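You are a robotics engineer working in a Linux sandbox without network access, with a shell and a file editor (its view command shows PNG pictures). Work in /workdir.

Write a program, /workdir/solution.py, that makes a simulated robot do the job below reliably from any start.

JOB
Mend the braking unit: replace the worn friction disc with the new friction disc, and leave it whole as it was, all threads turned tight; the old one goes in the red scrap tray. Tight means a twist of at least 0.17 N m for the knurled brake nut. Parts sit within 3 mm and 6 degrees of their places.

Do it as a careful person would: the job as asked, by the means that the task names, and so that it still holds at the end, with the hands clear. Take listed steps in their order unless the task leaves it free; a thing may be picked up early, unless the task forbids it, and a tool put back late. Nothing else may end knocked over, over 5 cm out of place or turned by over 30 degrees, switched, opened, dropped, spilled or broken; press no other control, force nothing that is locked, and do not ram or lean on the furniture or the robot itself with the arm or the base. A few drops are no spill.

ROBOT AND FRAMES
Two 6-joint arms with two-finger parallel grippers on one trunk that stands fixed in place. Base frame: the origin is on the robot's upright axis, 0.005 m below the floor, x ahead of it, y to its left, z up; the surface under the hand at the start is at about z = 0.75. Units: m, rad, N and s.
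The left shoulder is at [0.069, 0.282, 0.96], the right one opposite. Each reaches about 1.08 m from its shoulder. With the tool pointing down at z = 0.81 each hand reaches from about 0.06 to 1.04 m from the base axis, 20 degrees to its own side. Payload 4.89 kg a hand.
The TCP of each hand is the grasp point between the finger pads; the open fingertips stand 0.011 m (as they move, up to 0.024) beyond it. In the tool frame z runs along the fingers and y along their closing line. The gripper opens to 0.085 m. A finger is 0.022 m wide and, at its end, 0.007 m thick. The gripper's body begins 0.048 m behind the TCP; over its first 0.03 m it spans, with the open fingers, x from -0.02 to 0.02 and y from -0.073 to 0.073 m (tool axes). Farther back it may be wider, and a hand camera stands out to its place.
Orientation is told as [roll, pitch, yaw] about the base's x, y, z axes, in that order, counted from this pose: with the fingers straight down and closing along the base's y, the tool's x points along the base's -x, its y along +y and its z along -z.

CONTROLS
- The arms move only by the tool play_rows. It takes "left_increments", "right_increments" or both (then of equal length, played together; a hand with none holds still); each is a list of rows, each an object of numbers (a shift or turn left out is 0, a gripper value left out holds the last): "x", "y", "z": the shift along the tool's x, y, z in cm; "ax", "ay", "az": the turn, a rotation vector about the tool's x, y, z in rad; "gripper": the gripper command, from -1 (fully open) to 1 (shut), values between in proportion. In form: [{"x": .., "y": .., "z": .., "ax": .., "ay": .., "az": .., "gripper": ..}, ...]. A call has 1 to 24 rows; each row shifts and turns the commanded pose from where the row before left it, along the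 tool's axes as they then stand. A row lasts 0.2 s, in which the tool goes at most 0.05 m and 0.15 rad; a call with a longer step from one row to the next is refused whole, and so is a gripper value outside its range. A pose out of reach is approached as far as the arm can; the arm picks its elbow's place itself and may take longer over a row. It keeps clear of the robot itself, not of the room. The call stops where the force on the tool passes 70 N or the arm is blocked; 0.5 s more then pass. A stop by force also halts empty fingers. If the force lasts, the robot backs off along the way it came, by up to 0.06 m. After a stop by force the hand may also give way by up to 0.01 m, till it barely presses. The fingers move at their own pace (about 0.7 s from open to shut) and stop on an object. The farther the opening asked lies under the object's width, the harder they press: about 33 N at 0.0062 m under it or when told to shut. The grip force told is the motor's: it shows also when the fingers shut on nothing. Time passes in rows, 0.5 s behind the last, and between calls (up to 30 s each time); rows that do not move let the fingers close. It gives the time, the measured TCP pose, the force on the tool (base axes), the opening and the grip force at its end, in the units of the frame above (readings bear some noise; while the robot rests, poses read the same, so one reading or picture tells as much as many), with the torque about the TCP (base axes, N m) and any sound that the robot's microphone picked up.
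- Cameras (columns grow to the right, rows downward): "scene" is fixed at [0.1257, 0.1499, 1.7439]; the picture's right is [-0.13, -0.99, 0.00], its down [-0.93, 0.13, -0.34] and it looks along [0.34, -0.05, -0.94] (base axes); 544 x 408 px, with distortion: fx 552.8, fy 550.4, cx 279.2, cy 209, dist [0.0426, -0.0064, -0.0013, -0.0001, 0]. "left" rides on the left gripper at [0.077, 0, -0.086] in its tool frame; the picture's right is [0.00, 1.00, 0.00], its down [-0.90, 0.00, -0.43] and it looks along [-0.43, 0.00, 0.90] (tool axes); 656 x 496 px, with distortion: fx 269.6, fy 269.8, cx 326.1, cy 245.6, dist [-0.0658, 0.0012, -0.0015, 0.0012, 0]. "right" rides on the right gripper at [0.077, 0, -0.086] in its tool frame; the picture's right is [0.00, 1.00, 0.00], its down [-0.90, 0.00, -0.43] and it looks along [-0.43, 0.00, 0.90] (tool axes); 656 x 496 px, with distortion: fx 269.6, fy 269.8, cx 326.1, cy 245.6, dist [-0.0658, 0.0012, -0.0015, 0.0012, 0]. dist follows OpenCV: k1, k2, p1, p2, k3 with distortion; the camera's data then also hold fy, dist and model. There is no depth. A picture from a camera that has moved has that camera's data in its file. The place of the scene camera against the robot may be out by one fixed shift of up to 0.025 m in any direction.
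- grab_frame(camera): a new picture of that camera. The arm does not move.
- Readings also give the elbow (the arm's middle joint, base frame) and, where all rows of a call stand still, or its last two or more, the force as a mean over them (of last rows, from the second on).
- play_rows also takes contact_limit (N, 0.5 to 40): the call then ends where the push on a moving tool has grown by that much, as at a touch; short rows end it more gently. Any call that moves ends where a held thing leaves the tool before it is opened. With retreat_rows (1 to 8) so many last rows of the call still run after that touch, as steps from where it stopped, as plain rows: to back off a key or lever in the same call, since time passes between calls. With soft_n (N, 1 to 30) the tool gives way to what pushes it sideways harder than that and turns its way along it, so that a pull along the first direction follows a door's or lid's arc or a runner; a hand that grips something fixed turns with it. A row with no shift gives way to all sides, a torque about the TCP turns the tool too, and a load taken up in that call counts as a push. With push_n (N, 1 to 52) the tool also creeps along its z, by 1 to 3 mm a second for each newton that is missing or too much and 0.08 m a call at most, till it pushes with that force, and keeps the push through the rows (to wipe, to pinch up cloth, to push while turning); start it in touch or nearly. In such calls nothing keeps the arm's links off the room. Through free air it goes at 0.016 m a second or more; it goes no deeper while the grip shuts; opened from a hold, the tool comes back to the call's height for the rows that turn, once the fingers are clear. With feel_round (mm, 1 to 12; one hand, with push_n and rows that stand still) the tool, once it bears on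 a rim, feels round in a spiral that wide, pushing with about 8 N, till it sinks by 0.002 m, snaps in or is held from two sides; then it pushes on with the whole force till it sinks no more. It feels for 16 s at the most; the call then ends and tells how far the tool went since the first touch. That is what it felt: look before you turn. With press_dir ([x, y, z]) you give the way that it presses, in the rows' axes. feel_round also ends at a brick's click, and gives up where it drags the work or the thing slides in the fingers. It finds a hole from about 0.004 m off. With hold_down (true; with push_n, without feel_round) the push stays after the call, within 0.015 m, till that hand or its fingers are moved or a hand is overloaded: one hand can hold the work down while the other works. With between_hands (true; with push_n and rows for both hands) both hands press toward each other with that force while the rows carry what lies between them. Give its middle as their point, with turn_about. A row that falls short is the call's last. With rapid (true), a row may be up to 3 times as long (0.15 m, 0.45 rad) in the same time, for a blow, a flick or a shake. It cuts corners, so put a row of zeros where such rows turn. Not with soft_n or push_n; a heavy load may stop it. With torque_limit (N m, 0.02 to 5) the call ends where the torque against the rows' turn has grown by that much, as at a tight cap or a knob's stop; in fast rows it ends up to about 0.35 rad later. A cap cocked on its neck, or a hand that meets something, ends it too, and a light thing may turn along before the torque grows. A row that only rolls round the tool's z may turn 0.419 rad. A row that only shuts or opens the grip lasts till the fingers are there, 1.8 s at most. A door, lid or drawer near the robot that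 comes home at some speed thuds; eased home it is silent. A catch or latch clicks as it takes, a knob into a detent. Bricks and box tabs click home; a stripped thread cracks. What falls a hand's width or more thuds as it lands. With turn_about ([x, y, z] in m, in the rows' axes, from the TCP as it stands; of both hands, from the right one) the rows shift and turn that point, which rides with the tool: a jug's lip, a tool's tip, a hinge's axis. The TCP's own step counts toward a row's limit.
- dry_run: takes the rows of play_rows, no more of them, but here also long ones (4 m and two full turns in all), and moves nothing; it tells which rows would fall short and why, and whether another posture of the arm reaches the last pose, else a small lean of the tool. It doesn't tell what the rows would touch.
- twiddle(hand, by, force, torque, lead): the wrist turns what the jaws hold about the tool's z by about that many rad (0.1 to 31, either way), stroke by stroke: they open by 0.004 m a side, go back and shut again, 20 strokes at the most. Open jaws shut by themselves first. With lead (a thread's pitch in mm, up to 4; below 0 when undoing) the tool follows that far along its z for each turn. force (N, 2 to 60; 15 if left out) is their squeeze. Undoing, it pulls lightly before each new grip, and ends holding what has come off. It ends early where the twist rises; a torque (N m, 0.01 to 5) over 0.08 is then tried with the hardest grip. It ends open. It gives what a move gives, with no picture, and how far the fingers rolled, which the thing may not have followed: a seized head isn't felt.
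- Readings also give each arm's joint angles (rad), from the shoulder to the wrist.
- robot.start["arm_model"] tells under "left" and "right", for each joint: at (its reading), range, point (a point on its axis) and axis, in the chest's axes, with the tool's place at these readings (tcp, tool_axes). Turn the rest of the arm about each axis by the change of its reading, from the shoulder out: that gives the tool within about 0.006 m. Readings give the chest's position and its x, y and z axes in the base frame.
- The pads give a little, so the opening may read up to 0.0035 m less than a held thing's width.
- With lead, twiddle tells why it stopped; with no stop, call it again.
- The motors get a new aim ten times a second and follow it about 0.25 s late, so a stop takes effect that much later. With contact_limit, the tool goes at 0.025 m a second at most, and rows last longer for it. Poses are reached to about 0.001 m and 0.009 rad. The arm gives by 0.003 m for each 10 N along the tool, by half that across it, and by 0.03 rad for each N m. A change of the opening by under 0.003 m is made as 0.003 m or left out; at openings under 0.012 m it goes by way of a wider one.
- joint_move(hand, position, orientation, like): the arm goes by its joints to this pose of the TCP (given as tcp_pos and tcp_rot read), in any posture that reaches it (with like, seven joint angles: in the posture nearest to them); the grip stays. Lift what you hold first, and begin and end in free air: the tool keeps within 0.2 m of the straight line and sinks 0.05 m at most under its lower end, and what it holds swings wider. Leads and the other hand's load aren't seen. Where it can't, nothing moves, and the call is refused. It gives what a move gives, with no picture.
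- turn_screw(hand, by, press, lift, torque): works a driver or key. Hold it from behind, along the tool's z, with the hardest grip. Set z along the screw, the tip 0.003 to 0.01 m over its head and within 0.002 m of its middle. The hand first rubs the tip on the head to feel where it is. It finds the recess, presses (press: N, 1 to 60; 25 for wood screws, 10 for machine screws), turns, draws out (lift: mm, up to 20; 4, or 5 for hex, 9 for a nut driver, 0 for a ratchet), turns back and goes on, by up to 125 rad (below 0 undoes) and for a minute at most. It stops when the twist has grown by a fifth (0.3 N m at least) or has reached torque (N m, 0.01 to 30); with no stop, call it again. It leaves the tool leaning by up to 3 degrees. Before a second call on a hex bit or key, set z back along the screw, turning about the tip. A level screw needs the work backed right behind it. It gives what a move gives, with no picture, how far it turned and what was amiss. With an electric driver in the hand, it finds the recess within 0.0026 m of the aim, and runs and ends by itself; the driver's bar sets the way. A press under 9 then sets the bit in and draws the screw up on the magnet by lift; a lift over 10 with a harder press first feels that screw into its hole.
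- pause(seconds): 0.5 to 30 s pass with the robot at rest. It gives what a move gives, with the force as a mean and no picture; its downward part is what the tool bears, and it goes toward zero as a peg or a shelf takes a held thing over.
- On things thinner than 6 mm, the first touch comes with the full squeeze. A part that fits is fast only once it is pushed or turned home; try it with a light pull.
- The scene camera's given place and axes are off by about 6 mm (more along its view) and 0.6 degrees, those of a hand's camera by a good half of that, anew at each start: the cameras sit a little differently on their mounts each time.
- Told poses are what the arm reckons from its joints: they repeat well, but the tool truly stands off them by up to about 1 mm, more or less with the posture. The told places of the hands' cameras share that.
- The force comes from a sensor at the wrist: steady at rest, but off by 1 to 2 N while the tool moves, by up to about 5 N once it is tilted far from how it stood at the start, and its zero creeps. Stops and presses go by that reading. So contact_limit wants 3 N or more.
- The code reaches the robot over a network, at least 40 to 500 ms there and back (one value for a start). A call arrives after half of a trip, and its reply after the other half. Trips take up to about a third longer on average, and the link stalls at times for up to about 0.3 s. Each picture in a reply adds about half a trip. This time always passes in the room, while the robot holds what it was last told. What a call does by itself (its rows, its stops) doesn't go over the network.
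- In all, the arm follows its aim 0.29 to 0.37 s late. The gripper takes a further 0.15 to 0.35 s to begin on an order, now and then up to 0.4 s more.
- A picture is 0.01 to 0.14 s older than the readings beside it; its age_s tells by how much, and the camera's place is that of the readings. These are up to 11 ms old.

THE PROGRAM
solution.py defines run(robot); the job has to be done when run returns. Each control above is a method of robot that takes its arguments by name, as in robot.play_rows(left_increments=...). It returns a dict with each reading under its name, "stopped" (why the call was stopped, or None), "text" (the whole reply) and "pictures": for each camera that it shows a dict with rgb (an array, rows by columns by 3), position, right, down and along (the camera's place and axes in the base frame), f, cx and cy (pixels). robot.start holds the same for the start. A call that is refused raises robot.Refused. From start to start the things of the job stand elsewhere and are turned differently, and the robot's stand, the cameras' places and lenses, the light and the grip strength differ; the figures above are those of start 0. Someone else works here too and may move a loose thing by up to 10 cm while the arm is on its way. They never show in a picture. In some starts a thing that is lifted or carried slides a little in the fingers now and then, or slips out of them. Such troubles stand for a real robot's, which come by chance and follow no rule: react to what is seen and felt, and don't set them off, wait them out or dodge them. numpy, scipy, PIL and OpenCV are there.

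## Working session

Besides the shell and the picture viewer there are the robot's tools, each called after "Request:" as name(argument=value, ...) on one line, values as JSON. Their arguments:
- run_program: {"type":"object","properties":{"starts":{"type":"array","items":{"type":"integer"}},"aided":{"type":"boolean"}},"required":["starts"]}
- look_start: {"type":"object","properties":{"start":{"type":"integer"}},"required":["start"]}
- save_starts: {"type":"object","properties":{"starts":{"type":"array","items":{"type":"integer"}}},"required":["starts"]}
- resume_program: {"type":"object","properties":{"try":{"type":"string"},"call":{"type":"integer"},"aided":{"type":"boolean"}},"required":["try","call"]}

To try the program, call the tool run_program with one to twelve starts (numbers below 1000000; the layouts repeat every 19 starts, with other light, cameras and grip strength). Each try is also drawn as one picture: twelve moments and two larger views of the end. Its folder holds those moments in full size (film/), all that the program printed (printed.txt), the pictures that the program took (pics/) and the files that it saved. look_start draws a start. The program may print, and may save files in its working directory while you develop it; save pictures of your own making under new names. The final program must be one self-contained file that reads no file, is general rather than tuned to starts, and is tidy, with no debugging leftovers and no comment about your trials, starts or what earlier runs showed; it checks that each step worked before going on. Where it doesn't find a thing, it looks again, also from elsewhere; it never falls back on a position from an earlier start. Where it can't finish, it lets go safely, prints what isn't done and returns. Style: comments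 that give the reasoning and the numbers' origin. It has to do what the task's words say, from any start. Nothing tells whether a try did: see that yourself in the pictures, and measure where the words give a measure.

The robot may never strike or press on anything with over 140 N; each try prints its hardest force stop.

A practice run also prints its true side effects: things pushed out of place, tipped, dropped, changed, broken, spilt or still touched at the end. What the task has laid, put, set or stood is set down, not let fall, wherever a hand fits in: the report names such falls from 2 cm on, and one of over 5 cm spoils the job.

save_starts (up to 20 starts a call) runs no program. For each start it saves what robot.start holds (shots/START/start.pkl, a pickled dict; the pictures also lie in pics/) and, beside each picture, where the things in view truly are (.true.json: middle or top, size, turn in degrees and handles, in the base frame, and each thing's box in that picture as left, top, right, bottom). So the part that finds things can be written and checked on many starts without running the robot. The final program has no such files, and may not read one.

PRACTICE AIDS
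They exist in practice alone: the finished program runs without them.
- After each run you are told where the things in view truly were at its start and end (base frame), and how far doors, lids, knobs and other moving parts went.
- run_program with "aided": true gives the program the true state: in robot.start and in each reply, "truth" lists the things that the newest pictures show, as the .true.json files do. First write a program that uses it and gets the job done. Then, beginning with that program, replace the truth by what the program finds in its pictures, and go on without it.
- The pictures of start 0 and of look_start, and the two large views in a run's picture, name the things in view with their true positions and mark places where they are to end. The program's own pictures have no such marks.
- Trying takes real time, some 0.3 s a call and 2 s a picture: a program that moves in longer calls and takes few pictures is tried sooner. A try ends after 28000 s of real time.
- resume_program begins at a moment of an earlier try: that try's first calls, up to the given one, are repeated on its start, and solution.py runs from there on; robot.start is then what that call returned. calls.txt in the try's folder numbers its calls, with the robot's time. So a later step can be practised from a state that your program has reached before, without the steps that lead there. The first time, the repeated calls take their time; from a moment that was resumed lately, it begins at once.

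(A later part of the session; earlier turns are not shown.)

```bash
cd /workdir && sed -n '421,$p' dev/p4_job.py; cat dev/debug.py
```

```text
        seat, shape = self.seat(part), part.kind.shape
        frame = fit(shape, seat, [view], [0.003, 0.003, 0, 0, 0, 0.1], reaches=(5, 3, 2, 1.5))[0]
        error = relative(seat, frame)
        return (match(shape, frame, [view]) > 0.5 and np.linalg.norm(error[:3, 3]) < 0.0022
                and abs(yaw_of(error)) < np.radians(4.5))

    # ---- the threads

    def nut_rise(self, nut, view):
        """How high over its seat a nut is seen on its stud, or None if it is not there."""
        frames = [raised(self.seat(nut), rise) for rise in np.arange(-0.001, 0.009, 0.0005)]
        frame = max(frames, key=lambda frame: match(NUT.shape, frame, [view], reach=1.5))
        frame = fit(NUT.shape, frame, [view], [0, 0, 0.002, 0, 0, 0], reaches=(2, 1.5))[0]
        seen = match(NUT.shape, frame, [view], reach=2.0) > NUT.quality
        return frame[2, 3] - self.seat(nut)[2, 3] if seen else None

    def straddle(self, nut, rise, wrist):
        """Bring the open fingers down beside a nut on its stud."""
        arm = self.arm
        nut.frame = raised(self.seat(nut), rise)
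        grasp = arm.facing((nut.frame @ self.grip_on(NUT, 0, 0))[:3, 3], wrist)
        arm.play(arm.jaw_rows(NUT.width + 0.011) + arm.roll_rows(wrist - arm.wrist))
        self.travel(raised(grasp, NUT.depth + 0.003))
        if arm.feel(grasp[:3, 3] - arm.aim[:3, 3], 8, fine=0.003):
            raise Mishap(f"the fingers met something beside {nut.name}")

    def regrip_rows(self, wrist):
        """Open, swing the wrist back to this angle and shut again."""
        arm = self.arm
        return arm.jaw_rows(NUT.width + 0.01) + arm.roll_rows(wrist - arm.wrist) + arm.jaw_rows(0)

    def turn_nut(self, nut, angle, step=0.4, **options):
        """Turn the gripped nut, following its thread; True if the twist ended the stroke."""
        arm = self.arm
        if abs(arm.gap - NUT.width) > 0.003:
            raise Mishap(f"the jaws have lost {nut.name}")
        return arm.play(arm.roll_rows(angle, angle / (2 * np.pi) * PITCH, step), rapid=step > 0.15, **options)

    def unscrew(self, nut, rise):
        """Undo a nut in strokes of the wrist till a light pull lifts it off the stud."""
        arm = self.arm
        self.straddle(nut, rise, -WRIST_SWING)
        self.close_on(nut)
        load, arm.load = arm.load, None
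        self.fitted.discard(nut)
        stroke_rise = WRIST_SWING / np.pi * PITCH
        while True:
            self.turn_nut(nut, 2 * WRIST_SWING)
            rise += stroke_rise
            if rise > THREAD:
                before = arm.aim
                if not arm.feel(0.006 * UP, 6):
                    arm.load = load
                    return
                if rise > THREAD + 2 * stroke_rise:
                    arm.jaws(NUT.width + 0.011)
                    raise Mishap(f"{nut.name} has not come off")
                arm.move(before)
            arm.play(self.regrip_rows(-WRIST_SWING))

    def start_thread(self, nut):
        """Set the held nut on its stud and turn it under a light push till it cannot be lifted."""
        arm = self.arm
        clear = STUD_TOP - NUT_SEAT + 0.004
        self.travel(arm.within_reach(arm.facing((*self.seat(nut)[:2, 3], self.travel_height()), arm.wrist)))
        for _ in range(3):
            arm.play(arm.roll_rows(WRIST_SWING - arm.wrist))
            self.lower_on(nut, THREAD, clear, yaw_of(arm.hand @ arm.load[1]) - yaw_of(self.unit))
            arm.move(raised(arm.aim, -0.0012))      # the arm's give makes that a push of 4 N
            self.turn_nut(nut, -2 * WRIST_SWING, torque_limit=0.12)
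            arm.move(raised(arm.aim, 0.0012))
            before = arm.aim
            if arm.feel(0.005 * UP, 5):
                arm.move(before)
                arm.load = None
                return
        raise Mishap(f"the thread of {nut.name} does not catch")

    def run_down(self, nut, rise):
        """Spin a started nut down: fast while there is thread to spare, then slowly to its stop."""
        arm = self.arm
        while rise > -0.002:
            arm.play(self.regrip_rows(WRIST_SWING))
            if self.turn_nut(nut, -2 * WRIST_SWING, 0.4 if rise > 0.0013 else 0.14, torque_limit=0.1):
                return
            rise -= WRIST_SWING / np.pi * PITCH
        raise Mishap(f"{nut.name} does not come to a stop")

    def tighten(self, nut):
        """Turn on in small steps till the wrist, at rest, bears the twist wanted; give that twist.

        The twist grows by about 0.6 N m a radian, so a step adds 0.03 N m.  The second highest
        reading counts, so that one noisy reading cannot pass a loose nut.
        """
        arm = self.arm
        readings = [0.0, 0.0]
        for _ in range(3):
            arm.play(arm.jaw_rows(NUT.width + 0.01) + arm.roll_rows(max(-1.0 - arm.wrist, 0))
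                     + [{"x": 0.0}] * 4)
            zero = arm.twist
            arm.jaws(0)
            for _ in range(14):
                self.turn_nut(nut, -0.05, 0.1)
                readings = sorted(readings + [arm.twist - zero])
                if readings[-2] >= TWIST_WANTED:
                    return readings[-2]
        return readings[-2]

    # ---- the steps; each begins by looking, so that it can be taken again after a mishap

    def clear_the_way(self):
        """Draw the right hand back in front of its shoulder: the left needs its room at the tray."""
        arm = self.idle_arm
        arm.move(upright(arm.base + (0.34, -0.12, 0.22), yaw_of(arm.aim)))

    def take_off(self, part, lift, goal=None):
        """Take a part out of its seat, or from wherever a mishap has left it."""
        self.arm.jaws(0.07)
        if self.is_seated(part, self.locate_unit()) or part in self.fitted:
            self.fitted.add(part)
            part.frame = self.seat(part)
        else:
            self.locate(part)
        self.pick(part, lift, None if goal is None else self.swung_to(part.frame, goal))

    def remove_cover(self):
        self.take_off(self.cover, CARRY_HEIGHT - COVER_SEAT - 0.005)
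        self.park(self.cover)

    def remove_nut(self, nut):
        arm = self.arm
        arm.jaws(0.07)
        rise = self.nut_rise(nut, self.locate_unit())
        if rise is None and nut not in self.fitted:
            self.locate(nut)
            self.pick(nut, 0.012)
        else:
            self.unscrew(nut, 0 if nut in self.fitted else rise)
            arm.move(raised(arm.aim, 0.002))
            arm.move(arm.within_reach(raised(arm.aim, self.travel_height() - arm.aim[2, 3])))
            arm.play(arm.roll_rows(-arm.wrist))
        self.park(nut)

    def remove_plate(self):
        self.take_off(self.plate, STUD_TOP - PLATE_SEAT + 0.005)
        self.park(self.plate)

    def scrap_worn_disc(self):
        self.locate(self.tray)
        spot = np.array([*self.tray.frame[:2, 3], self.table + TRAY_FLOOR])
        self.take_off(self.worn, 0.04, spot)
        over = self.hand_for(self.swung_to(self.worn.frame, spot + CARRY_HEIGHT * UP))
        self.travel(self.arm.within_reach(over))
        for self.tray.frame in detect(TRAY, [self.look()], self.tray.frame, 0.25, STANDING)[:1]:
            spot[:2] = self.tray.frame[:2, 3]
        self.set_down(self.worn, spot)
        self.check_scrap()

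    def check_scrap(self):
        self.locate(self.tray)
        self.locate(self.worn)
        x, y, z = relative(self.tray.frame, self.worn.frame)[:3, 3]
        if max(abs(x), abs(y)) > 0.04 or z > 0.012:
            raise Mishap("the worn disc is not in the tray")

    def fetch(self, part, lift, goal=None):
        """Take up a loose part with the fingers along its axis, bringing it nearer if need be."""
        for _ in range(3):
            self.locate(part)
            self.pick(part, lift, goal)
            if tilt_of(self.arm.load[1]) < (0.02 if part.kind is NUT else 0.25):
                return
            self.park(part)
        raise Mishap(f"the {part.name} cannot be gripped upright")

    def install(self, part, top):
        """Put a part into its seat, over things that reach up to `top`."""
        arm, kind = self.arm, part.kind
        clear = top + 0.005 - self.seats[part][2]
        arm.jaws(0.07)
        if not self.is_seated(part, self.locate_unit()):
            self.fetch(part, 0.012 if part is self.new else clear, None if part is self.new else self.seat(part))
            # Cover and plate go back turned as they were; the new disc fits in six turns.
            turns = np.arange(6) * kind.period if part is self.new else [0.0]
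            hands = [self.hand_for(raised(self.seat(part), clear) @ upright((0, 0, 0), t)) for t in turns]
            effort = [abs(arm.posture(hand)[2]) + 10 * (not arm.reaches(hand)) for hand in hands]
            self.lower_on(part, 0, clear, turns[np.argmin(effort)])
            self.let_go(part)
            self.fitted.add(part)
            arm.jaws(0.07)
            if not self.is_seated(part, self.look_from((*self.unit[:2, 3], self.travel_height()))):
                self.fitted.discard(part)
                raise Mishap(f"the {part.name} does not sit right")
        self.fitted.add(part)

    def install_nut(self, nut):
        arm = self.arm
        arm.jaws(0.07)
        rise = self.nut_rise(nut, self.locate_unit())
        if rise is None:
            self.fetch(nut, 0.012)
        elif rise > 0.0015:         # left loose or jammed on the stud by an earlier go
            self.unscrew(nut, rise)
        if arm.load:
            self.start_thread(nut)
            rise = THREAD - WRIST_SWING / np.pi * PITCH
        else:
            self.straddle(nut, rise, WRIST_SWING)
        self.run_down(nut, rise)
        twist = self.tighten(nut)
        arm.jaws(NUT.width + 0.011)
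        arm.move(raised(arm.aim, NUT.depth + 0.003), 0.02)
        arm.move(arm.within_reach(raised(arm.aim, self.travel_height() - arm.aim[2, 3])))
        arm.play(arm.roll_rows(-arm.wrist) + arm.jaw_rows(0.07))
        rise = self.nut_rise(nut, self.locate_unit())
        if rise is None or rise > 0.0015 or twist < TIGHT + 0.015:
            raise Mishap(f"{nut.name} is not down and tight ({twist:.2f} N m)")
        self.fitted.add(nut)
        print(f"{nut.name} is down and holds {twist:.2f} N m")

    def withdraw(self):
        self.arm.move(self.arm.within_reach(raised(self.arm.aim, self.table + 0.3 - self.arm.aim[2, 3])))

    def free_hand(self, part):
        """After a mishap: set down what is still held, and rise clear with open jaws."""
        arm = self.arm
        if arm.load:
            self.park(part)
        arm.jaws(min(arm.gap + 0.012, FULL_GAP))
        arm.move(arm.within_reach(raised(arm.aim, max(self.travel_height() - arm.aim[2, 3], 0))), 0.02, True)

    def attempt(self, title, part, action):
        for count in range(TRIES):
            try:
                if count:
                    self.free_hand(part)
                return action()
            except (Mishap, self.robot.Refused) as mishap:
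                print(f"{title}: {mishap}")
        raise GiveUp

    def run(self):
        steps = [("clear the way", None, self.clear_the_way),
                 ("find the unit", None, self.calibrate),
                 ("take the cover off", self.cover, self.remove_cover),
                 ("find the nuts", None, self.learn_studs),
                 *[(f"undo {nut.name}", nut, partial(self.remove_nut, nut)) for nut in self.nuts],
                 ("take the pressure plate off", self.plate, self.remove_plate),
                 ("put the worn disc in the scrap tray", self.worn, self.scrap_worn_disc),
                 ("fit the new disc", self.new, partial(self.install, self.new, STUD_TOP)),
                 ("fit the pressure plate", self.plate, partial(self.install, self.plate, STUD_TOP)),
                 *[(f"fit and tighten {nut.name}", nut, partial(self.install_nut, nut)) for nut in self.nuts],
                 ("fit the cover", self.cover, partial(self.install, self.cover, NUT_SEAT + NUT.height)),
                 ("take the hand away", None, self.withdraw)]
        for number, (title, part, action) in enumerate(steps):
            try:
                self.attempt(title, part, action)
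            except GiveUp:
                print("Not done: " + "; ".join(step[0] for step in steps[number:]))
                with suppress(Mishap, self.robot.Refused):
                    self.free_hand(part)
                    self.withdraw()
                return
        print("Done: the new disc is in, the nuts are tight, the cover is on, the worn disc is in the tray.")


def run(robot):
    Job(robot).run()


# ======== development wrapper (not part of the final program)
import pickle as _pk, time as _tm, functools as _ft, builtins as _bi, traceback as _tb
np.set_printoptions(precision=4, suppress=True, linewidth=200)
_D = dict(n=0, truth=[], clock=0, t0=_tm.time(), job=None)
_log = open('log.txt', 'w')
def _L(*a): _bi.print(f"[{_D['clock']:.0f}]", *a, file=_log, flush=True)
def print(*a): _bi.print(f"[{_D['clock']:.0f} v{_D['n']}]", *a); _L('PRINT', *a)
def _f(fr): return None if fr is None else f"{fr[:3,3]} y{np.degrees(yaw_of(fr)):.1f} t{np.degrees(tilt_of(fr)):.1f}"
_NAMES = {id(COVER): 'red brake cover', id(NUT): 'knurled brake nut', id(PLATE): 'pressure plate', id(NEW_DISC): 'new friction disc', id(WORN_DISC): 'worn friction disc', id(TRAY): 'red scrap tray'}
def _err(kind, fr):
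    if fr is None: return ''
    name = _NAMES.get(id(kind), 'braking unit'); h = 0.09 if name == 'braking unit' else 0.025 if kind is TRAY else kind.height
    c = apply(fr, (0, 0, h / 2)); ts = [t for t in _D['truth'] or [] if t['name'] == name and 'centre' in t]
    if not ts: return ''
    t = min(ts, key=lambda t: np.linalg.norm(c - t['centre'])); per = np.pi if kind is None else kind.period or 1e-6
    return f"ERR {np.round((c - t['centre']) * 1000, 1)} yaw {np.degrees(wrap(yaw_of(fr) - np.radians(t['yaw']), per)):.1f} truetilt {t['tilt']}"
class _Rob:
    def __init__(s, r): s.r = r; s.start = r.start; s.Refused = r.Refused
    def grab_frame(s, camera):
        d = s.r.grab_frame(camera=camera); _D['truth'] = d.get('truth'); _D['pic'] = d['pictures'][camera]; return d
    def __getattr__(s, n):
        def call(**k):
            d = getattr(s.r, n)(**k); _D['clock'] = d['clock']
            ex = [l[:150] for l in d['text'].split('\n') if not l.startswith(('left_', 'right_', 'chest', 'clock', 'left joints', 'right joints'))]
            _L('   .', n, {a: (len(b) if isinstance(b, list) else b) for a, b in k.items()}, d['left_tcp_pos'], d['left_tcp_rot'], 'F', d['left_ft_force'], 'Tz', d['left_torque'][2], 'gap', d['left_finger_gap'], d['left_grasp_force'], 'q6', d['left_joint angles'][-1], ex or '')
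            return d
        return call
def _wrap(cls, name, after):
    f = getattr(cls, name)
    def g(self, *a, **k):
        r = f(self, *a, **k); after(self, r, *a); return r
    setattr(cls, name, g)
def _look(arm, v):
    _D['n'] += 1; j = _D['job']; pic = dict(_D['pic']); pic['rgb'] = cv2.imencode('.png', np.asarray(pic['rgb'], np.uint8))[1]
    _pk.dump(dict(pic=pic, camera=v.camera, hand=v.hand, gap=v.gap, load=arm.load and (_NAMES[id(arm.load[0])], arm.load[1]), truth=_D['truth'], clock=_D['clock'], unit=j.unit, table=j.table,
                  fitted=[p.name for p in j.fitted], frames={p.name: p.frame for p in j.parts}), open(f"v{_D['n']:03d}.pkl", 'wb'))
    _L(f"  view v{_D['n']:03d}", [x.name for x in _tb.extract_stack() if x.name not in ('g', '_look', 'look', 'look_from')][-2:])
_wrap(Arm, 'look', _look)
_wrap(Job, 'calibrate', lambda j, r: _L('calibrated', j.arm.correction[:3, 3], turn_of(j.arm.correction), 'table', round(j.table, 4), _err(COVER, j.cover.frame)))
_wrap(Job, 'inspect', lambda j, r, p, g: _L('inspect', p.name, _f(r), _err(p.kind, r)))
_wrap(Job, 'survey', lambda j, r, p, g: _L('survey', p.name, [_f(x) for x in r]))
_wrap(Job, 'sight_unit', lambda j, r, v: _L('unit', r, _f(j.unit), 'q', round(match(j.unit_kind().shape, j.unit, [v]), 2), _err(None, j.unit)))
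_wrap(Job, 'check_grip', lambda j, r, v: _L('grip slid', r, _f(j.arm.load[1]), 'q', round(match(j.arm.load[0].shape, v.hand @ j.arm.load[1], [v], held=True), 2), _err(j.arm.load[0], v.hand @ j.arm.load[1])))
_wrap(Job, 'close_on', lambda j, r, p: _L('closed', p.name, _f(j.arm.load[1])))
_wrap(Job, 'nut_rise', lambda j, r, n, v: _L('rise', n.name, r and round(r * 1000, 2)))
_wrap(Job, 'is_seated', lambda j, r, p, v: _L('seated', p.name, r, _err(p.kind, j.seat(p))))
_wrap(Job, 'free_spot', lambda j, r, p: _L('spot', p.name, r))
_wrap(Job, 'attempt', lambda j, r, t, *a: _L('=== done', t, 'real', round(_tm.time() - _D['t0'])))
def run(robot):
    j = _D['job'] = Job(_Rob(robot)); j.run()
```

Request:
run_program(starts=[0,1,2], aided=true)

```text
start 0: the program ran to its end; ended at 498 s after 251 calls; force stops 0; side effects: none; picture: runs/011_start0/film.png
truly, at the start (base frame, m): braking unit middle [0.454, 0.14, 0.795], turned -55.0 degrees; new friction disc middle [0.424, 0.449, 0.767], turned 122.0 degrees; red brake cover middle [0.454, 0.14, 0.839], turned -55.0 degrees; red scrap tray top [0.586, -0.145, 0.754], turned -82.0 degrees; brake leaflet middle [0.73, 0.137, 0.883], turned -82.0 degrees; spares board middle [0.483, 0.454, 0.754], turned -78.0 degrees; red scrap tray middle [0.586, -0.145, 0.763], turned -82.0 degrees
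truly, at the end (base frame, m): braking unit middle [0.454, 0.14, 0.795], turned -55.0 degrees; new friction disc middle [0.424, 0.449, 0.767], turned 122.0 degrees; pressure plate middle [0.454, 0.14, 0.834], turned -55.0 degrees; knurled brake nut middle [0.512, 0.296, 0.763], turned -111.0 degrees; knurled brake nut middle [0.427, 0.305, 0.763], turned -106.0 degrees; knurled brake nut middle [0.417, 0.036, 0.76], turned -71.0 degrees; red brake cover middle [0.433, -0.028, 0.796], turned -72.0 degrees; worn friction disc middle [0.454, 0.14, 0.826], turned -55.0 degrees; red scrap tray top [0.586, -0.145, 0.754], turned -82.0 degrees; red scrap tray middle [0.586, -0.145, 0.763], turned -82.0 degrees; brake leaflet middle [0.73, 0.137, 0.883], turned -82.0 degrees
[316 v15] undo nut 3: it slipped out of the fingers
[356 v16] undo nut 3: it slipped out of the fingers
[393 v27] undo nut 3: the nut 3 is not to be seen
[427 v38] undo nut 3: the nut 3 is not to be seen
[460 v49] undo nut 3: the nut 3 is not to be seen
[494 v60] undo nut 3: the nut 3 is not to be seen
[494 v60] Not done: undo nut 3; take the pressure plate off; put the worn disc in the scrap tray; fit the new disc; fit the pressure plate; fit and tighten nut 1; fit and tighten nut 2; fit and tighten nut 3; fit the cover; take the hand away

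start 1: the program ran to its end; ended at 330 s after 198 calls; force stops 0; side effects: none; picture: runs/011_start1/film.png
truly, at the start (base frame, m): braking unit middle [0.401, 0.357, 0.788], turned -40.0 degrees; new friction disc middle [0.441, 0.567, 0.761], turned 0.0 degrees; red brake cover middle [0.401, 0.357, 0.832], turned -40.0 degrees; red scrap tray top [0.565, -0.04, 0.747], turned -60.0 degrees; spares board middle [0.467, 0.561, 0.747], turned -85.0 degrees; red scrap tray middle [0.565, -0.04, 0.755], turned -60.0 degrees; brake leaflet middle [0.7, 0.357, 0.875], turned -84.0 degrees
truly, at the end (base frame, m): braking unit middle [0.401, 0.357, 0.788], turned -40.0 degrees; new friction disc middle [0.441, 0.567, 0.761], turned 0.0 degrees; pressure plate middle [0.401, 0.357, 0.827], turned -40.0 degrees; knurled brake nut middle [0.553, 0.291, 0.752], turned -40.0 degrees; knurled brake nut middle [0.365, 0.363, 0.837], turned -40.0 degrees; knurled brake nut middle [0.414, 0.322, 0.837], turned -40.0 degrees; red brake cover middle [0.381, 0.193, 0.789], turned -67.0 degrees; worn friction disc middle [0.401, 0.357, 0.819], turned -40.0 degrees; red scrap tray top [0.565, -0.04, 0.747], turned -60.0 degrees; brake leaflet middle [0.7, 0.357, 0.875], turned -84.0 degrees; red scrap tray middle [0.565, -0.04, 0.755], turned -60.0 degrees; spares board middle [0.467, 0.561, 0.747], turned -85.0 degrees
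[152 v11] undo nut 1: it slipped out of the fingers
[185 v22] undo nut 1: the nut 1 is not to be seen
[220 v33] undo nut 1: the nut 1 is not to be seen
[255 v44] undo nut 1: the nut 1 is not to be seen
[290 v55] undo nut 1: the nut 1 is not to be seen
[325 v66] undo nut 1: the nut 1 is not to be seen
[325 v66] Not done: undo nut 1; undo nut 2; undo nut 3; take the pressure plate off; put the worn disc in the scrap tray; fit the new disc; fit the pressure plate; fit and tighten nut 1; fit and tighten nut 2; fit and tighten nut 3; fit the cover; take the hand away

start 2: the program ran to its end; ended at 881 s after 424 calls; force stops 0; side effects: none; picture: runs/011_start2/film.png
truly, at the start (base frame, m): braking unit middle [0.666, 0.091, 0.799], turned -99.0 degrees; new friction disc middle [0.863, 0.327, 0.772], turned 60.0 degrees; red brake cover middle [0.666, 0.091, 0.843], turned -99.0 degrees; red scrap tray top [0.602, -0.14, 0.758], turned -113.0 degrees; red scrap tray middle [0.602, -0.14, 0.767], turned -113.0 degrees
truly, at the end (base frame, m): braking unit middle [0.665, 0.091, 0.799], turned -99.0 degrees; red brake cover middle [0.666, 0.091, 0.844], turned -99.0 degrees; worn friction disc middle [0.603, -0.14, 0.768], turned -118.0 degrees; red scrap tray top [0.603, -0.14, 0.758], turned -113.0 degrees; brake leaflet middle [0.93, 0.002, 0.887], turned -127.0 degrees; red scrap tray middle [0.603, -0.14, 0.767], turned -113.0 degrees
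[613 v51] nut 1 is down and holds 0.21 N m
[730 v57] nut 2 is down and holds 0.22 N m
[841 v63] nut 3 is down and holds 0.25 N m
[881 v69] Done: the new disc is in, the nuts are tight, the cover is on, the worn disc is in the tray.
```

```bash
cd /workdir; ls runs/011_start2 | head -20; grep -v '   \. ' runs/011_start2/log.txt | cut -c1-220
```

```text
calls.txt
film
film.png
log.txt
pics
printed.txt
solution.py
v001.pkl
v002.pkl
v003.pkl
v004.pkl
v005.pkl
v006.pkl
v007.pkl
v008.pkl
v009.pkl
v010.pkl
v011.pkl
v012.pkl
v013.pkl
[3] === done clear the way real 2
[6]   view v001 ['attempt', 'calibrate']
[11]   view v002 ['attempt', 'calibrate']
[13]   view v003 ['attempt', 'calibrate']
[18]   view v004 ['attempt', 'calibrate']
[22]   view v005 ['attempt', 'calibrate']
[25]   view v006 ['attempt', 'calibrate']
[29]   view v007 ['attempt', 'calibrate']
[36] calibrated [-0.0017  0.0032  0.0007] [ 0.0022 -0.0003  0.0016] table 0.7545 ERR [-0.4  0.5  0.5] yaw -0.2 truetilt 0
[36] === done find the unit real 28
[39]   view v008 ['take_off', 'locate_unit']
[39] unit True [0.6656 0.0917 0.7545] y80.8 t0.0 q 0.21 ERR [-0.4  0.7  0.5] yaw -0.2 truetilt 0
[39] seated cover True ERR [-0.4  0.7  0.5] yaw -0.2 truetilt 0
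[46] closed cover [ 0.0003  0.     -0.0995] y105.2 t0.2
[50] spot cover [0.6456 0.2557 0.7545]
[56]   view v009 ['park', 'set_down']
[56] grip slid False [ 0.0005  0.0002 -0.0995] y105.0 t0.2 q 0.93 ERR [0.4 0.6 0.6] yaw -0.2 truetilt 0
[64] === done take the cover off real 53
[68]   view v010 ['attempt', 'learn_studs']
[68] unit True [0.6655 0.0917 0.7545] y80.8 t0.0 q 0.6 ERR [-0.5  0.7  0.5] yaw -0.2 truetilt 0
[68] === done find the nuts real 56
[70]   view v011 ['remove_nut', 'locate_unit']
[70] unit True [0.6655 0.0916 0.7545] y-99.2 t0.0 q 0.8 ERR [-0.5  0.6  0.5] yaw -0.2 truetilt 0
[70] rise nut 1 -0.3
[79] closed nut 1 [ 0.0001 -0.     -0.0387] y78.3 t0.1
[142] spot nut 1 [0.5095 0.0356 0.7545]
[147]   view v012 ['park', 'set_down']
[147] grip slid False [-0.0002  0.0002 -0.0387] y78.3 t0.1 q 0.83 ERR [-0.6  0.6  0.6] yaw -0.0 truetilt 0
[154] === done undo nut 1 real 165
[159]   view v013 ['remove_nut', 'locate_unit']
[159] unit True [0.6659 0.0916 0.7545] y-99.2 t0.0 q 0.81 ERR [-0.1  0.6  0.5] yaw -0.2 truetilt 0
[159] rise nut 2 -0.03
[169] closed nut 2 [-0.0006  0.     -0.039 ] y75.6 t0.2
[232] spot nut 2 [ 0.4779 -0.0204  0.7545]
[237]   view v014 ['park', 'set_down']
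[237] grip slid False [-0.0003  0.0003 -0.039 ] y75.6 t0.2 q 0.88 ERR [0.  0.5 0.2] yaw 0.0 truetilt 0
[244] === done undo nut 2 real 265
[250]   view v015 ['remove_nut', 'locate_unit']
[250] unit True [0.6655 0.0916 0.7545] y-99.2 t0.0 q 0.82 ERR [-0.5  0.6  0.5] yaw -0.2 truetilt 0
[250] rise nut 3 -0.25
[259] closed nut 3 [ 0.0003 -0.     -0.039 ] y81.4 t0.2
[322] spot nut 3 [0.4975 0.0996 0.7545]
[326]   view v016 ['park', 'set_down']
[326] grip slid False [-0.0005  0.0003 -0.039 ] y81.4 t0.2 q 0.8 ERR [-0.5  0.8  1. ] yaw -0.0 truetilt 1
[334] === done undo nut 3 real 367
[339]   view v017 ['take_off', 'locate_unit']
[339] unit True [0.6656 0.0914 0.7545] y-99.2 t0.0 q 0.79 ERR [-0.4  0.4  0.5] yaw -0.2 truetilt 0
[339] seated pressure plate True ERR [-0.4  0.4  0.5] yaw -0.2 truetilt 0
[347] closed pressure plate [ 0.      0.     -0.0299] y-74.7 t0.1
[349] spot pressure plate [ 0.4336 -0.1046  0.7545]
[356]   view v018 ['park', 'set_down']
[356] grip slid False [ 0.0003  0.0003 -0.0299] y-74.9 t0.1 q 0.9 ERR [ 0.1 -0.2  0. ] yaw 0.4 truetilt 0
[364] === done take the pressure plate off real 395
[369]   view v019 ['locate', 'survey']
[372]   view v020 ['locate', 'survey']
[374]   view v021 ['locate', 'survey']
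[374] survey scrap tray ['[ 0.6036 -0.1406  0.7528] y67.1 t2.3']
[377]   view v022 ['locate', 'inspect']
[380]   view v023 ['locate', 'inspect']
[380] inspect scrap tray [ 0.6028 -0.1402  0.7531] y66.7 t0.5 ERR [ 0.7 -0.2 -1.4] yaw -0.3 truetilt 0
[384]   view v024 ['take_off', 'locate_unit']
[384] unit True [0.6658 0.0912 0.7545] y-99.2 t0.0 q 0.86 ERR [-0.2  0.2  0.5] yaw -0.2 truetilt 0
[384] seated worn disc True ERR [-0.2  0.2  0.5] yaw -0.2 truetilt 0
[391] closed worn disc [ 0.0003  0.     -0.0339] y-74.8 t0.0
[398]   view v025 ['attempt', 'scrap_worn_disc']
[401]   view v026 ['scrap_worn_disc', 'set_down']
[401] grip slid False [-0.0004  0.0002 -0.0339] y-75.0 t0.0 q 0.83 ERR [-0.3  0.4  0.8] yaw -0.1 truetilt 0
[412]   view v027 ['locate', 'inspect']
[414]   view v028 ['locate', 'inspect']
[414] inspect scrap tray [ 0.6028 -0.1401  0.7532] y66.7 t0.5 ERR [-0.3 -0.1 -1.3] yaw -0.3 truetilt 0
[417]   view v029 ['locate', 'inspect']
[419]   view v030 ['locate', 'inspect']
[419] inspect worn disc [ 0.6038 -0.1404  0.7577] y-118.9 t0.6 ERR [ 0.9 -0.4 -0.3] yaw -0.9 truetilt 0
[419] === done put the worn disc in the scrap tray real 446
[424]   view v031 ['install', 'locate_unit']
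[424] unit True [0.6657 0.0915 0.7545] y-99.2 t0.0 q 0.87 ERR [-0.3  0.5  0.5] yaw -0.2 truetilt 0
[424] seated new disc False ERR [-197.3 -235.5   58.5] yaw 20.8 truetilt 0
[426]   view v032 ['locate', 'survey']
[429]   view v033 ['locate', 'survey']
[431]   view v034 ['locate', 'survey']
[431] survey new disc ['[0.8633 0.3264 0.7616] y-4.2 t0.4']
[435]   view v035 ['locate', 'inspect']
[437]   view v036 ['locate', 'inspect']
[437] inspect new disc [0.8623 0.3267 0.7624] y-60.2 t1.1 ERR [-0.5 -0.3  0.4] yaw -0.2 truetilt 0
[441]   view v037 ['fetch', 'pick']
[445] closed new disc [ 0.0002  0.     -0.0345] y-60.0 t0.0
[453]   view v038 ['install', 'lower_on']
[453] grip slid False [ 0.0001  0.0002 -0.0345] y-59.9 t0.0 q 0.77 ERR [-0.  -0.   0.4] yaw -0.3 truetilt 1
[453] unit True [0.6658 0.0916 0.7545] y-99.2 t0.0 q 0.92 ERR [-0.2  0.6  0.5] yaw -0.2 truetilt 0
[468]   view v039 ['attempt', 'install']
[468] seated new disc True ERR [-0.2  0.6  0.5] yaw -0.2 truetilt 0
[468] === done fit the new disc real 493
[469]   view v040 ['install', 'locate_unit']
[469] unit True [0.6656 0.0914 0.7545] y-99.2 t0.0 q 0.86 ERR [-0.4  0.4  0.5] yaw -0.2 truetilt 0
[469] seated pressure plate False ERR [231.6 196.4  75.5] yaw 25.8 truetilt 0
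[472]   view v041 ['locate', 'inspect']
[475]   view v042 ['locate', 'inspect']
[475] inspect pressure plate [ 0.4344 -0.1056  0.7533] y-124.7 t0.4 ERR [ 0.4 -0.6 -0.7] yaw 0.3 truetilt 0
[479]   view v043 ['fetch', 'pick']
[483] closed pressure plate [ 0.0001 -0.     -0.0305] y-75.5 t0.1
[492]   view v044 ['install', 'lower_on']
[492] grip slid False [ 0.0001  0.0003 -0.0305] y-75.3 t0.1 q 0.88 ERR [ 0.2 -0.2 -0.6] yaw -0.3 truetilt 0
[492] unit True [0.6656 0.0915 0.7545] y-99.2 t0.0 q 0.93 ERR [-0.4  0.5  0.5] yaw -0.2 truetilt 0
[504]   view v045 ['attempt', 'install']
[504] seated pressure plate True ERR [0.6 0.5 0.5] yaw -0.2 truetilt 0
[504] === done fit the pressure plate real 530
[505]   view v046 ['install_nut', 'locate_unit']
[505] unit True [0.6657 0.0913 0.7545] y-99.2 t0.0 q 0.74 ERR [-0.3  0.3  0.5] yaw -0.2 truetilt 0
[505] rise nut 1 None
[508]   view v047 ['locate', 'inspect']
[510]   view v048 ['locate', 'inspect']
[510] inspect nut 1 [0.5098 0.0351 0.7537] y50.6 t1.8 ERR [ 0.1  0.3 -0.3] yaw 0.0 truetilt 0
[514]   view v049 ['fetch', 'pick']
[517] closed nut 1 [-0.0005 -0.     -0.039 ] y75.1 t0.1
[527]   view v050 ['start_thread', 'lower_on']
[527] grip slid False [-0.0006  0.0001 -0.039 ] y75.1 t0.1 q 0.91 ERR [ 0.4 -0.4 -0.8] yaw -0.0 truetilt 1
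[527] unit True [0.6659 0.0911 0.7545] y-99.2 t0.0 q 0.71 ERR [-0.1  0.1  0.5] yaw -0.2 truetilt 0
[613]   view v051 ['install_nut', 'locate_unit']
[613] unit True [0.6657 0.0913 0.7545] y-99.3 t0.0 q 0.68 ERR [-0.3  0.3  0.5] yaw -0.3 truetilt 0
[613] rise nut 1 -0.21
[613] PRINT nut 1 is down and holds 0.21 N m
[613] === done fit and tighten nut 1 real 668
[615]   view v052 ['install_nut', 'locate_unit']
[615] unit True [0.6657 0.0913 0.7545] y-99.4 t0.0 q 0.71 ERR [-0.3  0.3  0.5] yaw -0.4 truetilt 0
[615] rise nut 2 None
[618]   view v053 ['locate', 'inspect']
[620]   view v054 ['locate', 'inspect']
[620] inspect nut 2 [ 0.478  -0.0212  0.7534] y41.8 t0.6 ERR [ 0.  -0.  -0.6] yaw -0.0 truetilt 0
[623]   view v055 ['fetch', 'pick']
[627] closed nut 2 [ 0.     -0.     -0.0395] y75.2 t0.2
[638]   view v056 ['start_thread', 'lower_on']
[638] grip slid False [-0.      0.0001 -0.0395] y75.2 t0.2 q 0.85 ERR [-0.2 -0.2 -0.5] yaw -0.0 truetilt 0
[638] unit True [0.6655 0.0912 0.7545] y-99.3 t0.0 q 0.73 ERR [-0.5  0.2  0.5] yaw -0.3 truetilt 0
[730]   view v057 ['install_nut', 'locate_unit']
[730] unit True [0.6655 0.0913 0.7545] y-99.3 t0.0 q 0.73 ERR [-0.5  0.3  0.5] yaw -0.3 truetilt 0
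[730] rise nut 2 0.16
[730] PRINT nut 2 is down and holds 0.22 N m
[730] === done fit and tighten nut 2 real 830
[731]   view v058 ['install_nut', 'locate_unit']
[731] unit True [0.6655 0.0913 0.7545] y-99.4 t0.0 q 0.73 ERR [-0.5  0.3  0.5] yaw -0.4 truetilt 0
[731] rise nut 3 None
[734]   view v059 ['locate', 'inspect']
[736]   view v060 ['locate', 'inspect']
[736] inspect nut 3 [0.497  0.0987 0.7544] y59.1 t2.1 ERR [-0.5 -0.3  0.3] yaw -0.0 truetilt 0
[740]   view v061 ['fetch', 'pick']
[743] closed nut 3 [-0.0009 -0.     -0.0393] y74.8 t0.2
[753]   view v062 ['start_thread', 'lower_on']
[753] grip slid False [-0.0013  0.0001 -0.0393] y74.8 t0.2 q 0.87 ERR [-0.1  0.1 -0.2] yaw 0.0 truetilt 2
[753] unit True [0.6652 0.091  0.7545] y-99.3 t0.0 q 0.71 ERR [-0.8 -0.   0.5] yaw -0.3 truetilt 0
[841]   view v063 ['install_nut', 'locate_unit']
[841] unit True [0.6653 0.0914 0.7545] y-99.3 t0.0 q 0.7 ERR [0.3 0.4 0.5] yaw -0.3 truetilt 0
[841] rise nut 3 -0.2
[841] PRINT nut 3 is down and holds 0.25 N m
[841] === done fit and tighten nut 3 real 1002
[843]   view v064 ['install', 'locate_unit']
[843] unit True [0.6654 0.0914 0.7545] y-99.4 t0.0 q 0.73 ERR [0.4 0.4 0.5] yaw -0.4 truetilt 0
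[843] seated cover False ERR [  19.4 -163.6   43.5] yaw -14.4 truetilt 0
[845]   view v065 ['locate', 'inspect']
[848]   view v066 ['locate', 'inspect']
[848] inspect cover [0.646  0.2555 0.7546] y-84.6 t0.3 ERR [0.2 0.6 0.6] yaw 0.4 truetilt 0
[851]   view v067 ['fetch', 'pick']
[855] closed cover [-0.0006 -0.     -0.0997] y-75.3 t0.2
[864]   view v068 ['install', 'lower_on']
[864] grip slid False [-0.0004  0.0002 -0.0997] y-75.4 t0.2 q 0.91 ERR [-0.2 -0.2  0.8] yaw -0.5 truetilt 0
[864] unit True [0.6657 0.091  0.7545] y-99.4 t0.0 q 0.51 ERR [0.7 0.  0.5] yaw -0.4 truetilt 0
[879]   view v069 ['attempt', 'install']
[879] seated cover True ERR [-0.3  0.  -0.5] yaw -0.4 truetilt 0
[879] === done fit the cover real 1037
[881] === done take the hand away real 1039
[881] PRINT Done: the new disc is in, the nuts are tight, the cover is on, the worn disc is in the tray.
```

View /workdir/runs/011_start2/film.png

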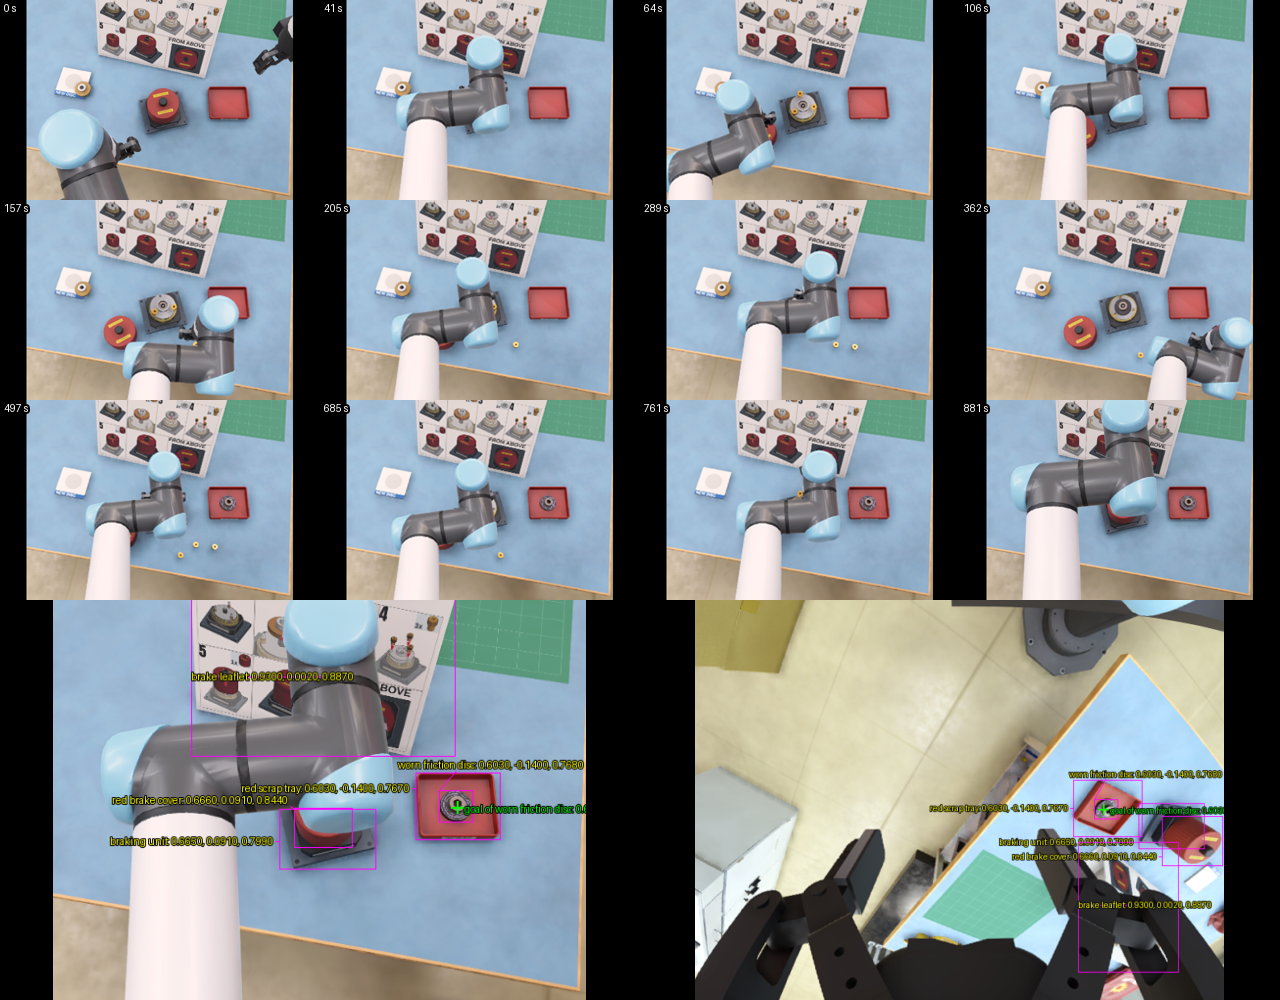

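```bash
cd /workdir && grep -n 'slipped' runs/011_start0/log.txt; awk -F'[][]' '$2>=295 && $2<=366' runs/011_start0/log.txt | cut -c1-330
```

```text
155:[316] PRINT undo nut 3: it slipped out of the fingers
178:[356] PRINT undo nut 3: it slipped out of the fingers
[295]    . play_rows {'left_increments': 14, 'rapid': True} [0.4566, 0.104, 0.8745] [0.0, 0.003, 2.394] F [0.2, 0.4, -0.5] Tz -0.03 gap 0.02 33.0 q6 2.8 
[300]    . play_rows {'left_increments': 16} [0.4565, 0.1037, 0.8745] [0.002, -0.002, 3.072] F [0.5, -0.1, 0.4] Tz -0.01 gap 0.02 33.0 q6 -2.806 
[304]    . play_rows {'left_increments': 14, 'rapid': True} [0.4567, 0.1039, 0.8752] [0.0, 0.0, 2.393] F [-0.4, -0.3, 0.0] Tz -0.03 gap 0.02 32.6 q6 2.798 
[309]    . play_rows {'left_increments': 16} [0.4568, 0.1037, 0.8752] [0.002, 0.0, 3.081] F [-0.4, -0.2, -0.5] Tz -0.01 gap 0.0193 32.1 q6 -2.798 
[312]    . play_rows {'left_increments': 14, 'rapid': True} [0.4571, 0.1038, 0.8762] [-0.003, 0.004, 2.391] F [0.4, 0.2, 0.5] Tz -0.01 gap 0.0193 32.6 q6 2.798 
[314]    . play_rows {'left_increments': 4, 'contact_limit': 6} [0.457, 0.1041, 0.8822] [-0.002, 0.004, 2.39] F [0.4, 0.8, -0.1] Tz -0.02 gap 0.0193 33.4 q6 2.796 
[315]    . play_rows {'left_increments': 1} [0.457, 0.1038, 0.8841] [-0.002, 0.004, 2.39] F [0.2, 0.3, -0.4] Tz -0.01 gap 0.0193 32.6 q6 2.796 
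[316]    . play_rows {'left_increments': 2} [0.4568, 0.104, 0.912] [-0.003, 0.004, 2.39] F [0.1, 0.5, -1.0] Tz -0.01 gap 0.0 26.6 q6 2.796 ['stopped in row 2 (left hand): the held thing left the tool; the commanded pose is now the measured one']
[316] PRINT undo nut 3: it slipped out of the fingers
[318]    . play_rows {'left_increments': 1} [0.4567, 0.104, 0.9119] [-0.002, 0.004, 2.39] F [0.2, 0.6, -0.7] Tz 0.0 gap 0.0121 0.0 q6 2.796 
[319]    . play_rows {'left_increments': 3} [0.4567, 0.104, 0.9119] [-0.002, 0.004, 2.39] F [-0.1, 0.3, -0.6] Tz -0.01 gap 0.0121 0.1 q6 2.796 
[322]    . play_rows {'left_increments': 1} [0.4567, 0.104, 0.9119] [-0.002, 0.004, 2.39] F [-0.1, 0.1, -0.6] Tz 0.0 gap 0.07 0.0 q6 2.796 
[327]    . play_rows {'left_increments': 24} [0.4534, 0.1403, 0.8959] [-0.004, -0.002, -0.335] F [-0.3, -0.5, -0.9] Tz 0.0 gap 0.07 0.2 q6 0.0 
[328]    . play_rows {'left_increments': 1} [0.4534, 0.1403, 0.8959] [-0.004, -0.002, -0.333] F [-0.6, -0.6, -1.0] Tz 0.0 gap 0.07 0.0 q6 0.0 
[328]   view v016 ['remove_nut', 'locate_unit']
[328] unit True [0.4534 0.1406 0.7497] y-54.9 t0.0 q 0.76 ERR [-0.6  0.6 -0.3] yaw 0.1 truetilt 0
[328] rise nut 3 5.66
[331]    . play_rows {'left_increments': 8} [0.4533, 0.1402, 0.8958] [0.001, -0.003, -3.136] F [1.8, -0.7, -0.3] Tz 0.0 gap 0.0311 0.1 q6 -2.801 
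[333]    . play_rows {'left_increments': 3} [0.4566, 0.1035, 0.8954] [-0.002, -0.003, 3.077] F [0.3, 0.3, 0.3] Tz -0.01 gap 0.0311 0.0 q6 -2.8 
[334]    . play_rows {'left_increments': 3} [0.4566, 0.1035, 0.8891] [0.0, -0.003, 3.077] F [0.3, -0.1, 0.8] Tz 0.0 gap 0.0311 0.0 q6 -2.8 
[336]    . play_rows {'left_increments': 5, 'contact_limit': 8} [0.4565, 0.1036, 0.8757] [0.0, -0.003, 3.077] F [0.6, -0.1, 0.9] Tz 0.01 gap 0.0311 0.1 q6 -2.8 
[337]    . play_rows {'left_increments': 1} [0.4565, 0.1037, 0.8758] [0.0, -0.003, 3.077] F [0.7, 0.3, 0.9] Tz -0.01 gap 0.0196 32.7 q6 -2.801 
[337] closed nut 3 [-0.0003  0.     -0.0395] y128.8 t0.2
[341]    . play_rows {'left_increments': 14, 'rapid': True} [0.4569, 0.1036, 0.8762] [0.0, 0.001, 2.393] F [2.7, 0.3, 0.3] Tz -0.12 gap 0.0196 32.1 q6 2.798 
[342]    . play_rows {'left_increments': 4, 'contact_limit': 6} [0.4572, 0.1036, 0.8763] [0.002, 0.0, 2.391] F [0.5, 0.5, 0.0] Tz -0.01 gap 0.0196 32.8 q6 2.798 ["stopped in row 3 (left hand): the force on the tool changed by as much as was asked; the commanded pose now lies on the row's line, as far along as th"]
[343]    . play_rows {'left_increments': 1} [0.4572, 0.1036, 0.8762] [0.002, 0.0, 2.391] F [0.5, 0.8, 0.0] Tz 0.0 gap 0.0196 32.5 q6 2.798 
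[349]    . play_rows {'left_increments': 16} [0.4572, 0.1034, 0.8763] [-0.003, -0.003, 3.08] F [0.2, 0.2, -0.6] Tz -0.01 gap 0.0196 32.5 q6 -2.796 
[352]    . play_rows {'left_increments': 14, 'rapid': True} [0.4571, 0.1035, 0.8769] [0.002, -0.005, 2.396] F [0.3, 0.4, 0.1] Tz 0.0 gap 0.0196 33.3 q6 2.803 
[354]    . play_rows {'left_increments': 4, 'contact_limit': 6} [0.4569, 0.1037, 0.883] [0.0, -0.003, 2.395] F [-0.5, -0.7, -0.9] Tz -0.01 gap 0.0196 32.4 q6 2.8 
[355]    . play_rows {'left_increments': 1} [0.4571, 0.1035, 0.8857] [0.0, -0.003, 2.395] F [0.1, -0.1, -0.1] Tz -0.01 gap 0.0196 33.2 q6 2.8 
[356]    . play_rows {'left_increments': 2} [0.4568, 0.1036, 0.9112] [0.0, -0.003, 2.395] F [0.2, -0.4, -0.5] Tz -0.01 gap 0.0 27.0 q6 2.8 ['stopped in row 2 (left hand): the held thing left the tool; the commanded pose is now the measured one']
[356] PRINT undo nut 3: it slipped out of the fingers
[358]    . play_rows {'left_increments': 1} [0.4568, 0.1036, 0.9111] [0.0, -0.005, 2.395] F [-0.3, 0.0, -0.6] Tz 0.0 gap 0.0121 0.1 q6 2.8 
[359]    . play_rows {'left_increments': 3} [0.4569, 0.1036, 0.9111] [0.0, -0.005, 2.395] F [0.2, -0.2, -0.7] Tz -0.01 gap 0.0121 0.1 q6 2.8 
[361]    . play_rows {'left_increments': 1} [0.4568, 0.1036, 0.9111] [0.0, -0.005, 2.395] F [0.3, -0.2, -0.6] Tz 0.0 gap 0.07 0.0 q6 2.8 
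[366]    . play_rows {'left_increments': 24} [0.4536, 0.1407, 0.8961] [-0.003, 0.002, -0.337] F [-0.4, -0.8, 0.2] Tz 0.0 gap 0.07 0.0 q6 -0.002 
```

```bash
cd /workdir && awk -F'[][]' '$2>=120 && $2<=165' runs/011_start1/log.txt | cut -c1-330
```

```text
[122]    . play_rows {'left_increments': 16} [0.4247, 0.3849, 0.8675] [0.0, 0.0, -2.522] F [0.4, -1.2, 0.3] Tz -0.03 gap 0.0197 32.7 q6 -2.801 
[126]    . play_rows {'left_increments': 14, 'rapid': True} [0.4247, 0.3855, 0.8684] [0.0, 0.0, 3.08] F [-0.5, 0.3, 0.4] Tz -0.02 gap 0.0197 33.0 q6 2.801 
[131]    . play_rows {'left_increments': 16} [0.425, 0.3851, 0.8685] [0.0, 0.0, -2.524] F [0.3, -0.2, 0.2] Tz -0.01 gap 0.02 33.0 q6 -2.803 
[135]    . play_rows {'left_increments': 14, 'rapid': True} [0.4248, 0.3856, 0.8694] [0.0, -0.003, 3.076] F [-0.6, 0.3, 0.3] Tz -0.02 gap 0.02 32.6 q6 2.796 
[140]    . play_rows {'left_increments': 16} [0.425, 0.3853, 0.8696] [0.0, 0.0, -2.515] F [-0.4, 0.2, 0.1] Tz 0.01 gap 0.0197 32.5 q6 -2.793 
[144]    . play_rows {'left_increments': 14, 'rapid': True} [0.4246, 0.3855, 0.8703] [0.002, 0.002, 3.084] F [-0.4, 0.2, 0.0] Tz 0.01 gap 0.0197 33.3 q6 2.8 
[145]    . play_rows {'left_increments': 4, 'contact_limit': 6} [0.4246, 0.3858, 0.8765] [0.002, 0.002, 3.084] F [-0.7, -0.3, -0.7] Tz 0.0 gap 0.0197 33.1 q6 2.801 
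[146]    . play_rows {'left_increments': 1} [0.4245, 0.3857, 0.8782] [0.004, 0.0, 3.084] F [-0.4, 0.1, -0.6] Tz 0.01 gap 0.0197 33.0 q6 2.801 
[148]    . play_rows {'left_increments': 2} [0.4245, 0.3857, 0.9055] [0.004, 0.0, 3.084] F [-0.6, 0.0, -0.9] Tz -0.01 gap 0.0192 33.1 q6 2.801 
[150]    . play_rows {'left_increments': 7} [0.4244, 0.3854, 0.9047] [0.0, 0.0, 0.284] F [-0.4, 0.3, -0.2] Tz 0.01 gap 0.0192 32.8 q6 0.005 
[150] spot nut 1 [0.5173 0.2366 0.7436]
[152]    . play_rows {'left_increments': 8} [0.4989, 0.2657, 0.905] [0.0, -0.004, -0.024] F [-0.7, 0.3, -0.1] Tz 0.0 gap 0.0 26.5 q6 0.021 ['heard: thud', 'stopped in row 7 (left hand): the held thing left the tool; the commanded pose is now the measured one']
[152] PRINT undo nut 1: it slipped out of the fingers
[153]    . play_rows {'left_increments': 1} [0.499, 0.2655, 0.9052] [-0.002, -0.005, -0.024] F [-0.8, 0.6, 0.2] Tz 0.01 gap 0.0119 0.1 q6 0.021 
[154]    . play_rows {'left_increments': 3} [0.4989, 0.2655, 0.9052] [-0.002, -0.005, -0.024] F [-0.7, 0.6, 0.3] Tz 0.01 gap 0.0119 0.0 q6 0.021 
[156]    . play_rows {'left_increments': 1} [0.499, 0.2655, 0.9052] [-0.002, -0.005, -0.024] F [-0.9, 0.5, 0.3] Tz 0.01 gap 0.0707 0.0 q6 0.021 
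[159]    . play_rows {'left_increments': 7} [0.4016, 0.3565, 0.8895] [0.002, 0.002, 0.208] F [-0.3, 0.3, -0.1] Tz 0.0 gap 0.0707 0.0 q6 -0.003 
[159]   view v012 ['remove_nut', 'locate_unit']
[159] unit True [0.4013 0.3568 0.7436] y-39.3 t0.0 q 0.78 ERR [ 0.3 -0.2  0.6] yaw 0.7 truetilt 0
[159] rise nut 1 None
[161]    . play_rows {'left_increments': 5} [0.4246, 0.3851, 0.9197] [0.0, -0.002, 0.277] F [-0.9, 0.6, 0.3] Tz 0.0 gap 0.0707 0.0 q6 -0.002 
[161]   view v013 ['locate', 'inspect']
[161] inspect nut 1 None 
[164]    . play_rows {'left_increments': 8} [0.422, 0.2488, 1.0635] [-0.004, -0.002, -0.101] F [-0.5, 0.8, 0.5] Tz 0.0 gap 0.0707 0.0 q6 -0.003 
[164]   view v014 ['locate', 'survey']
```

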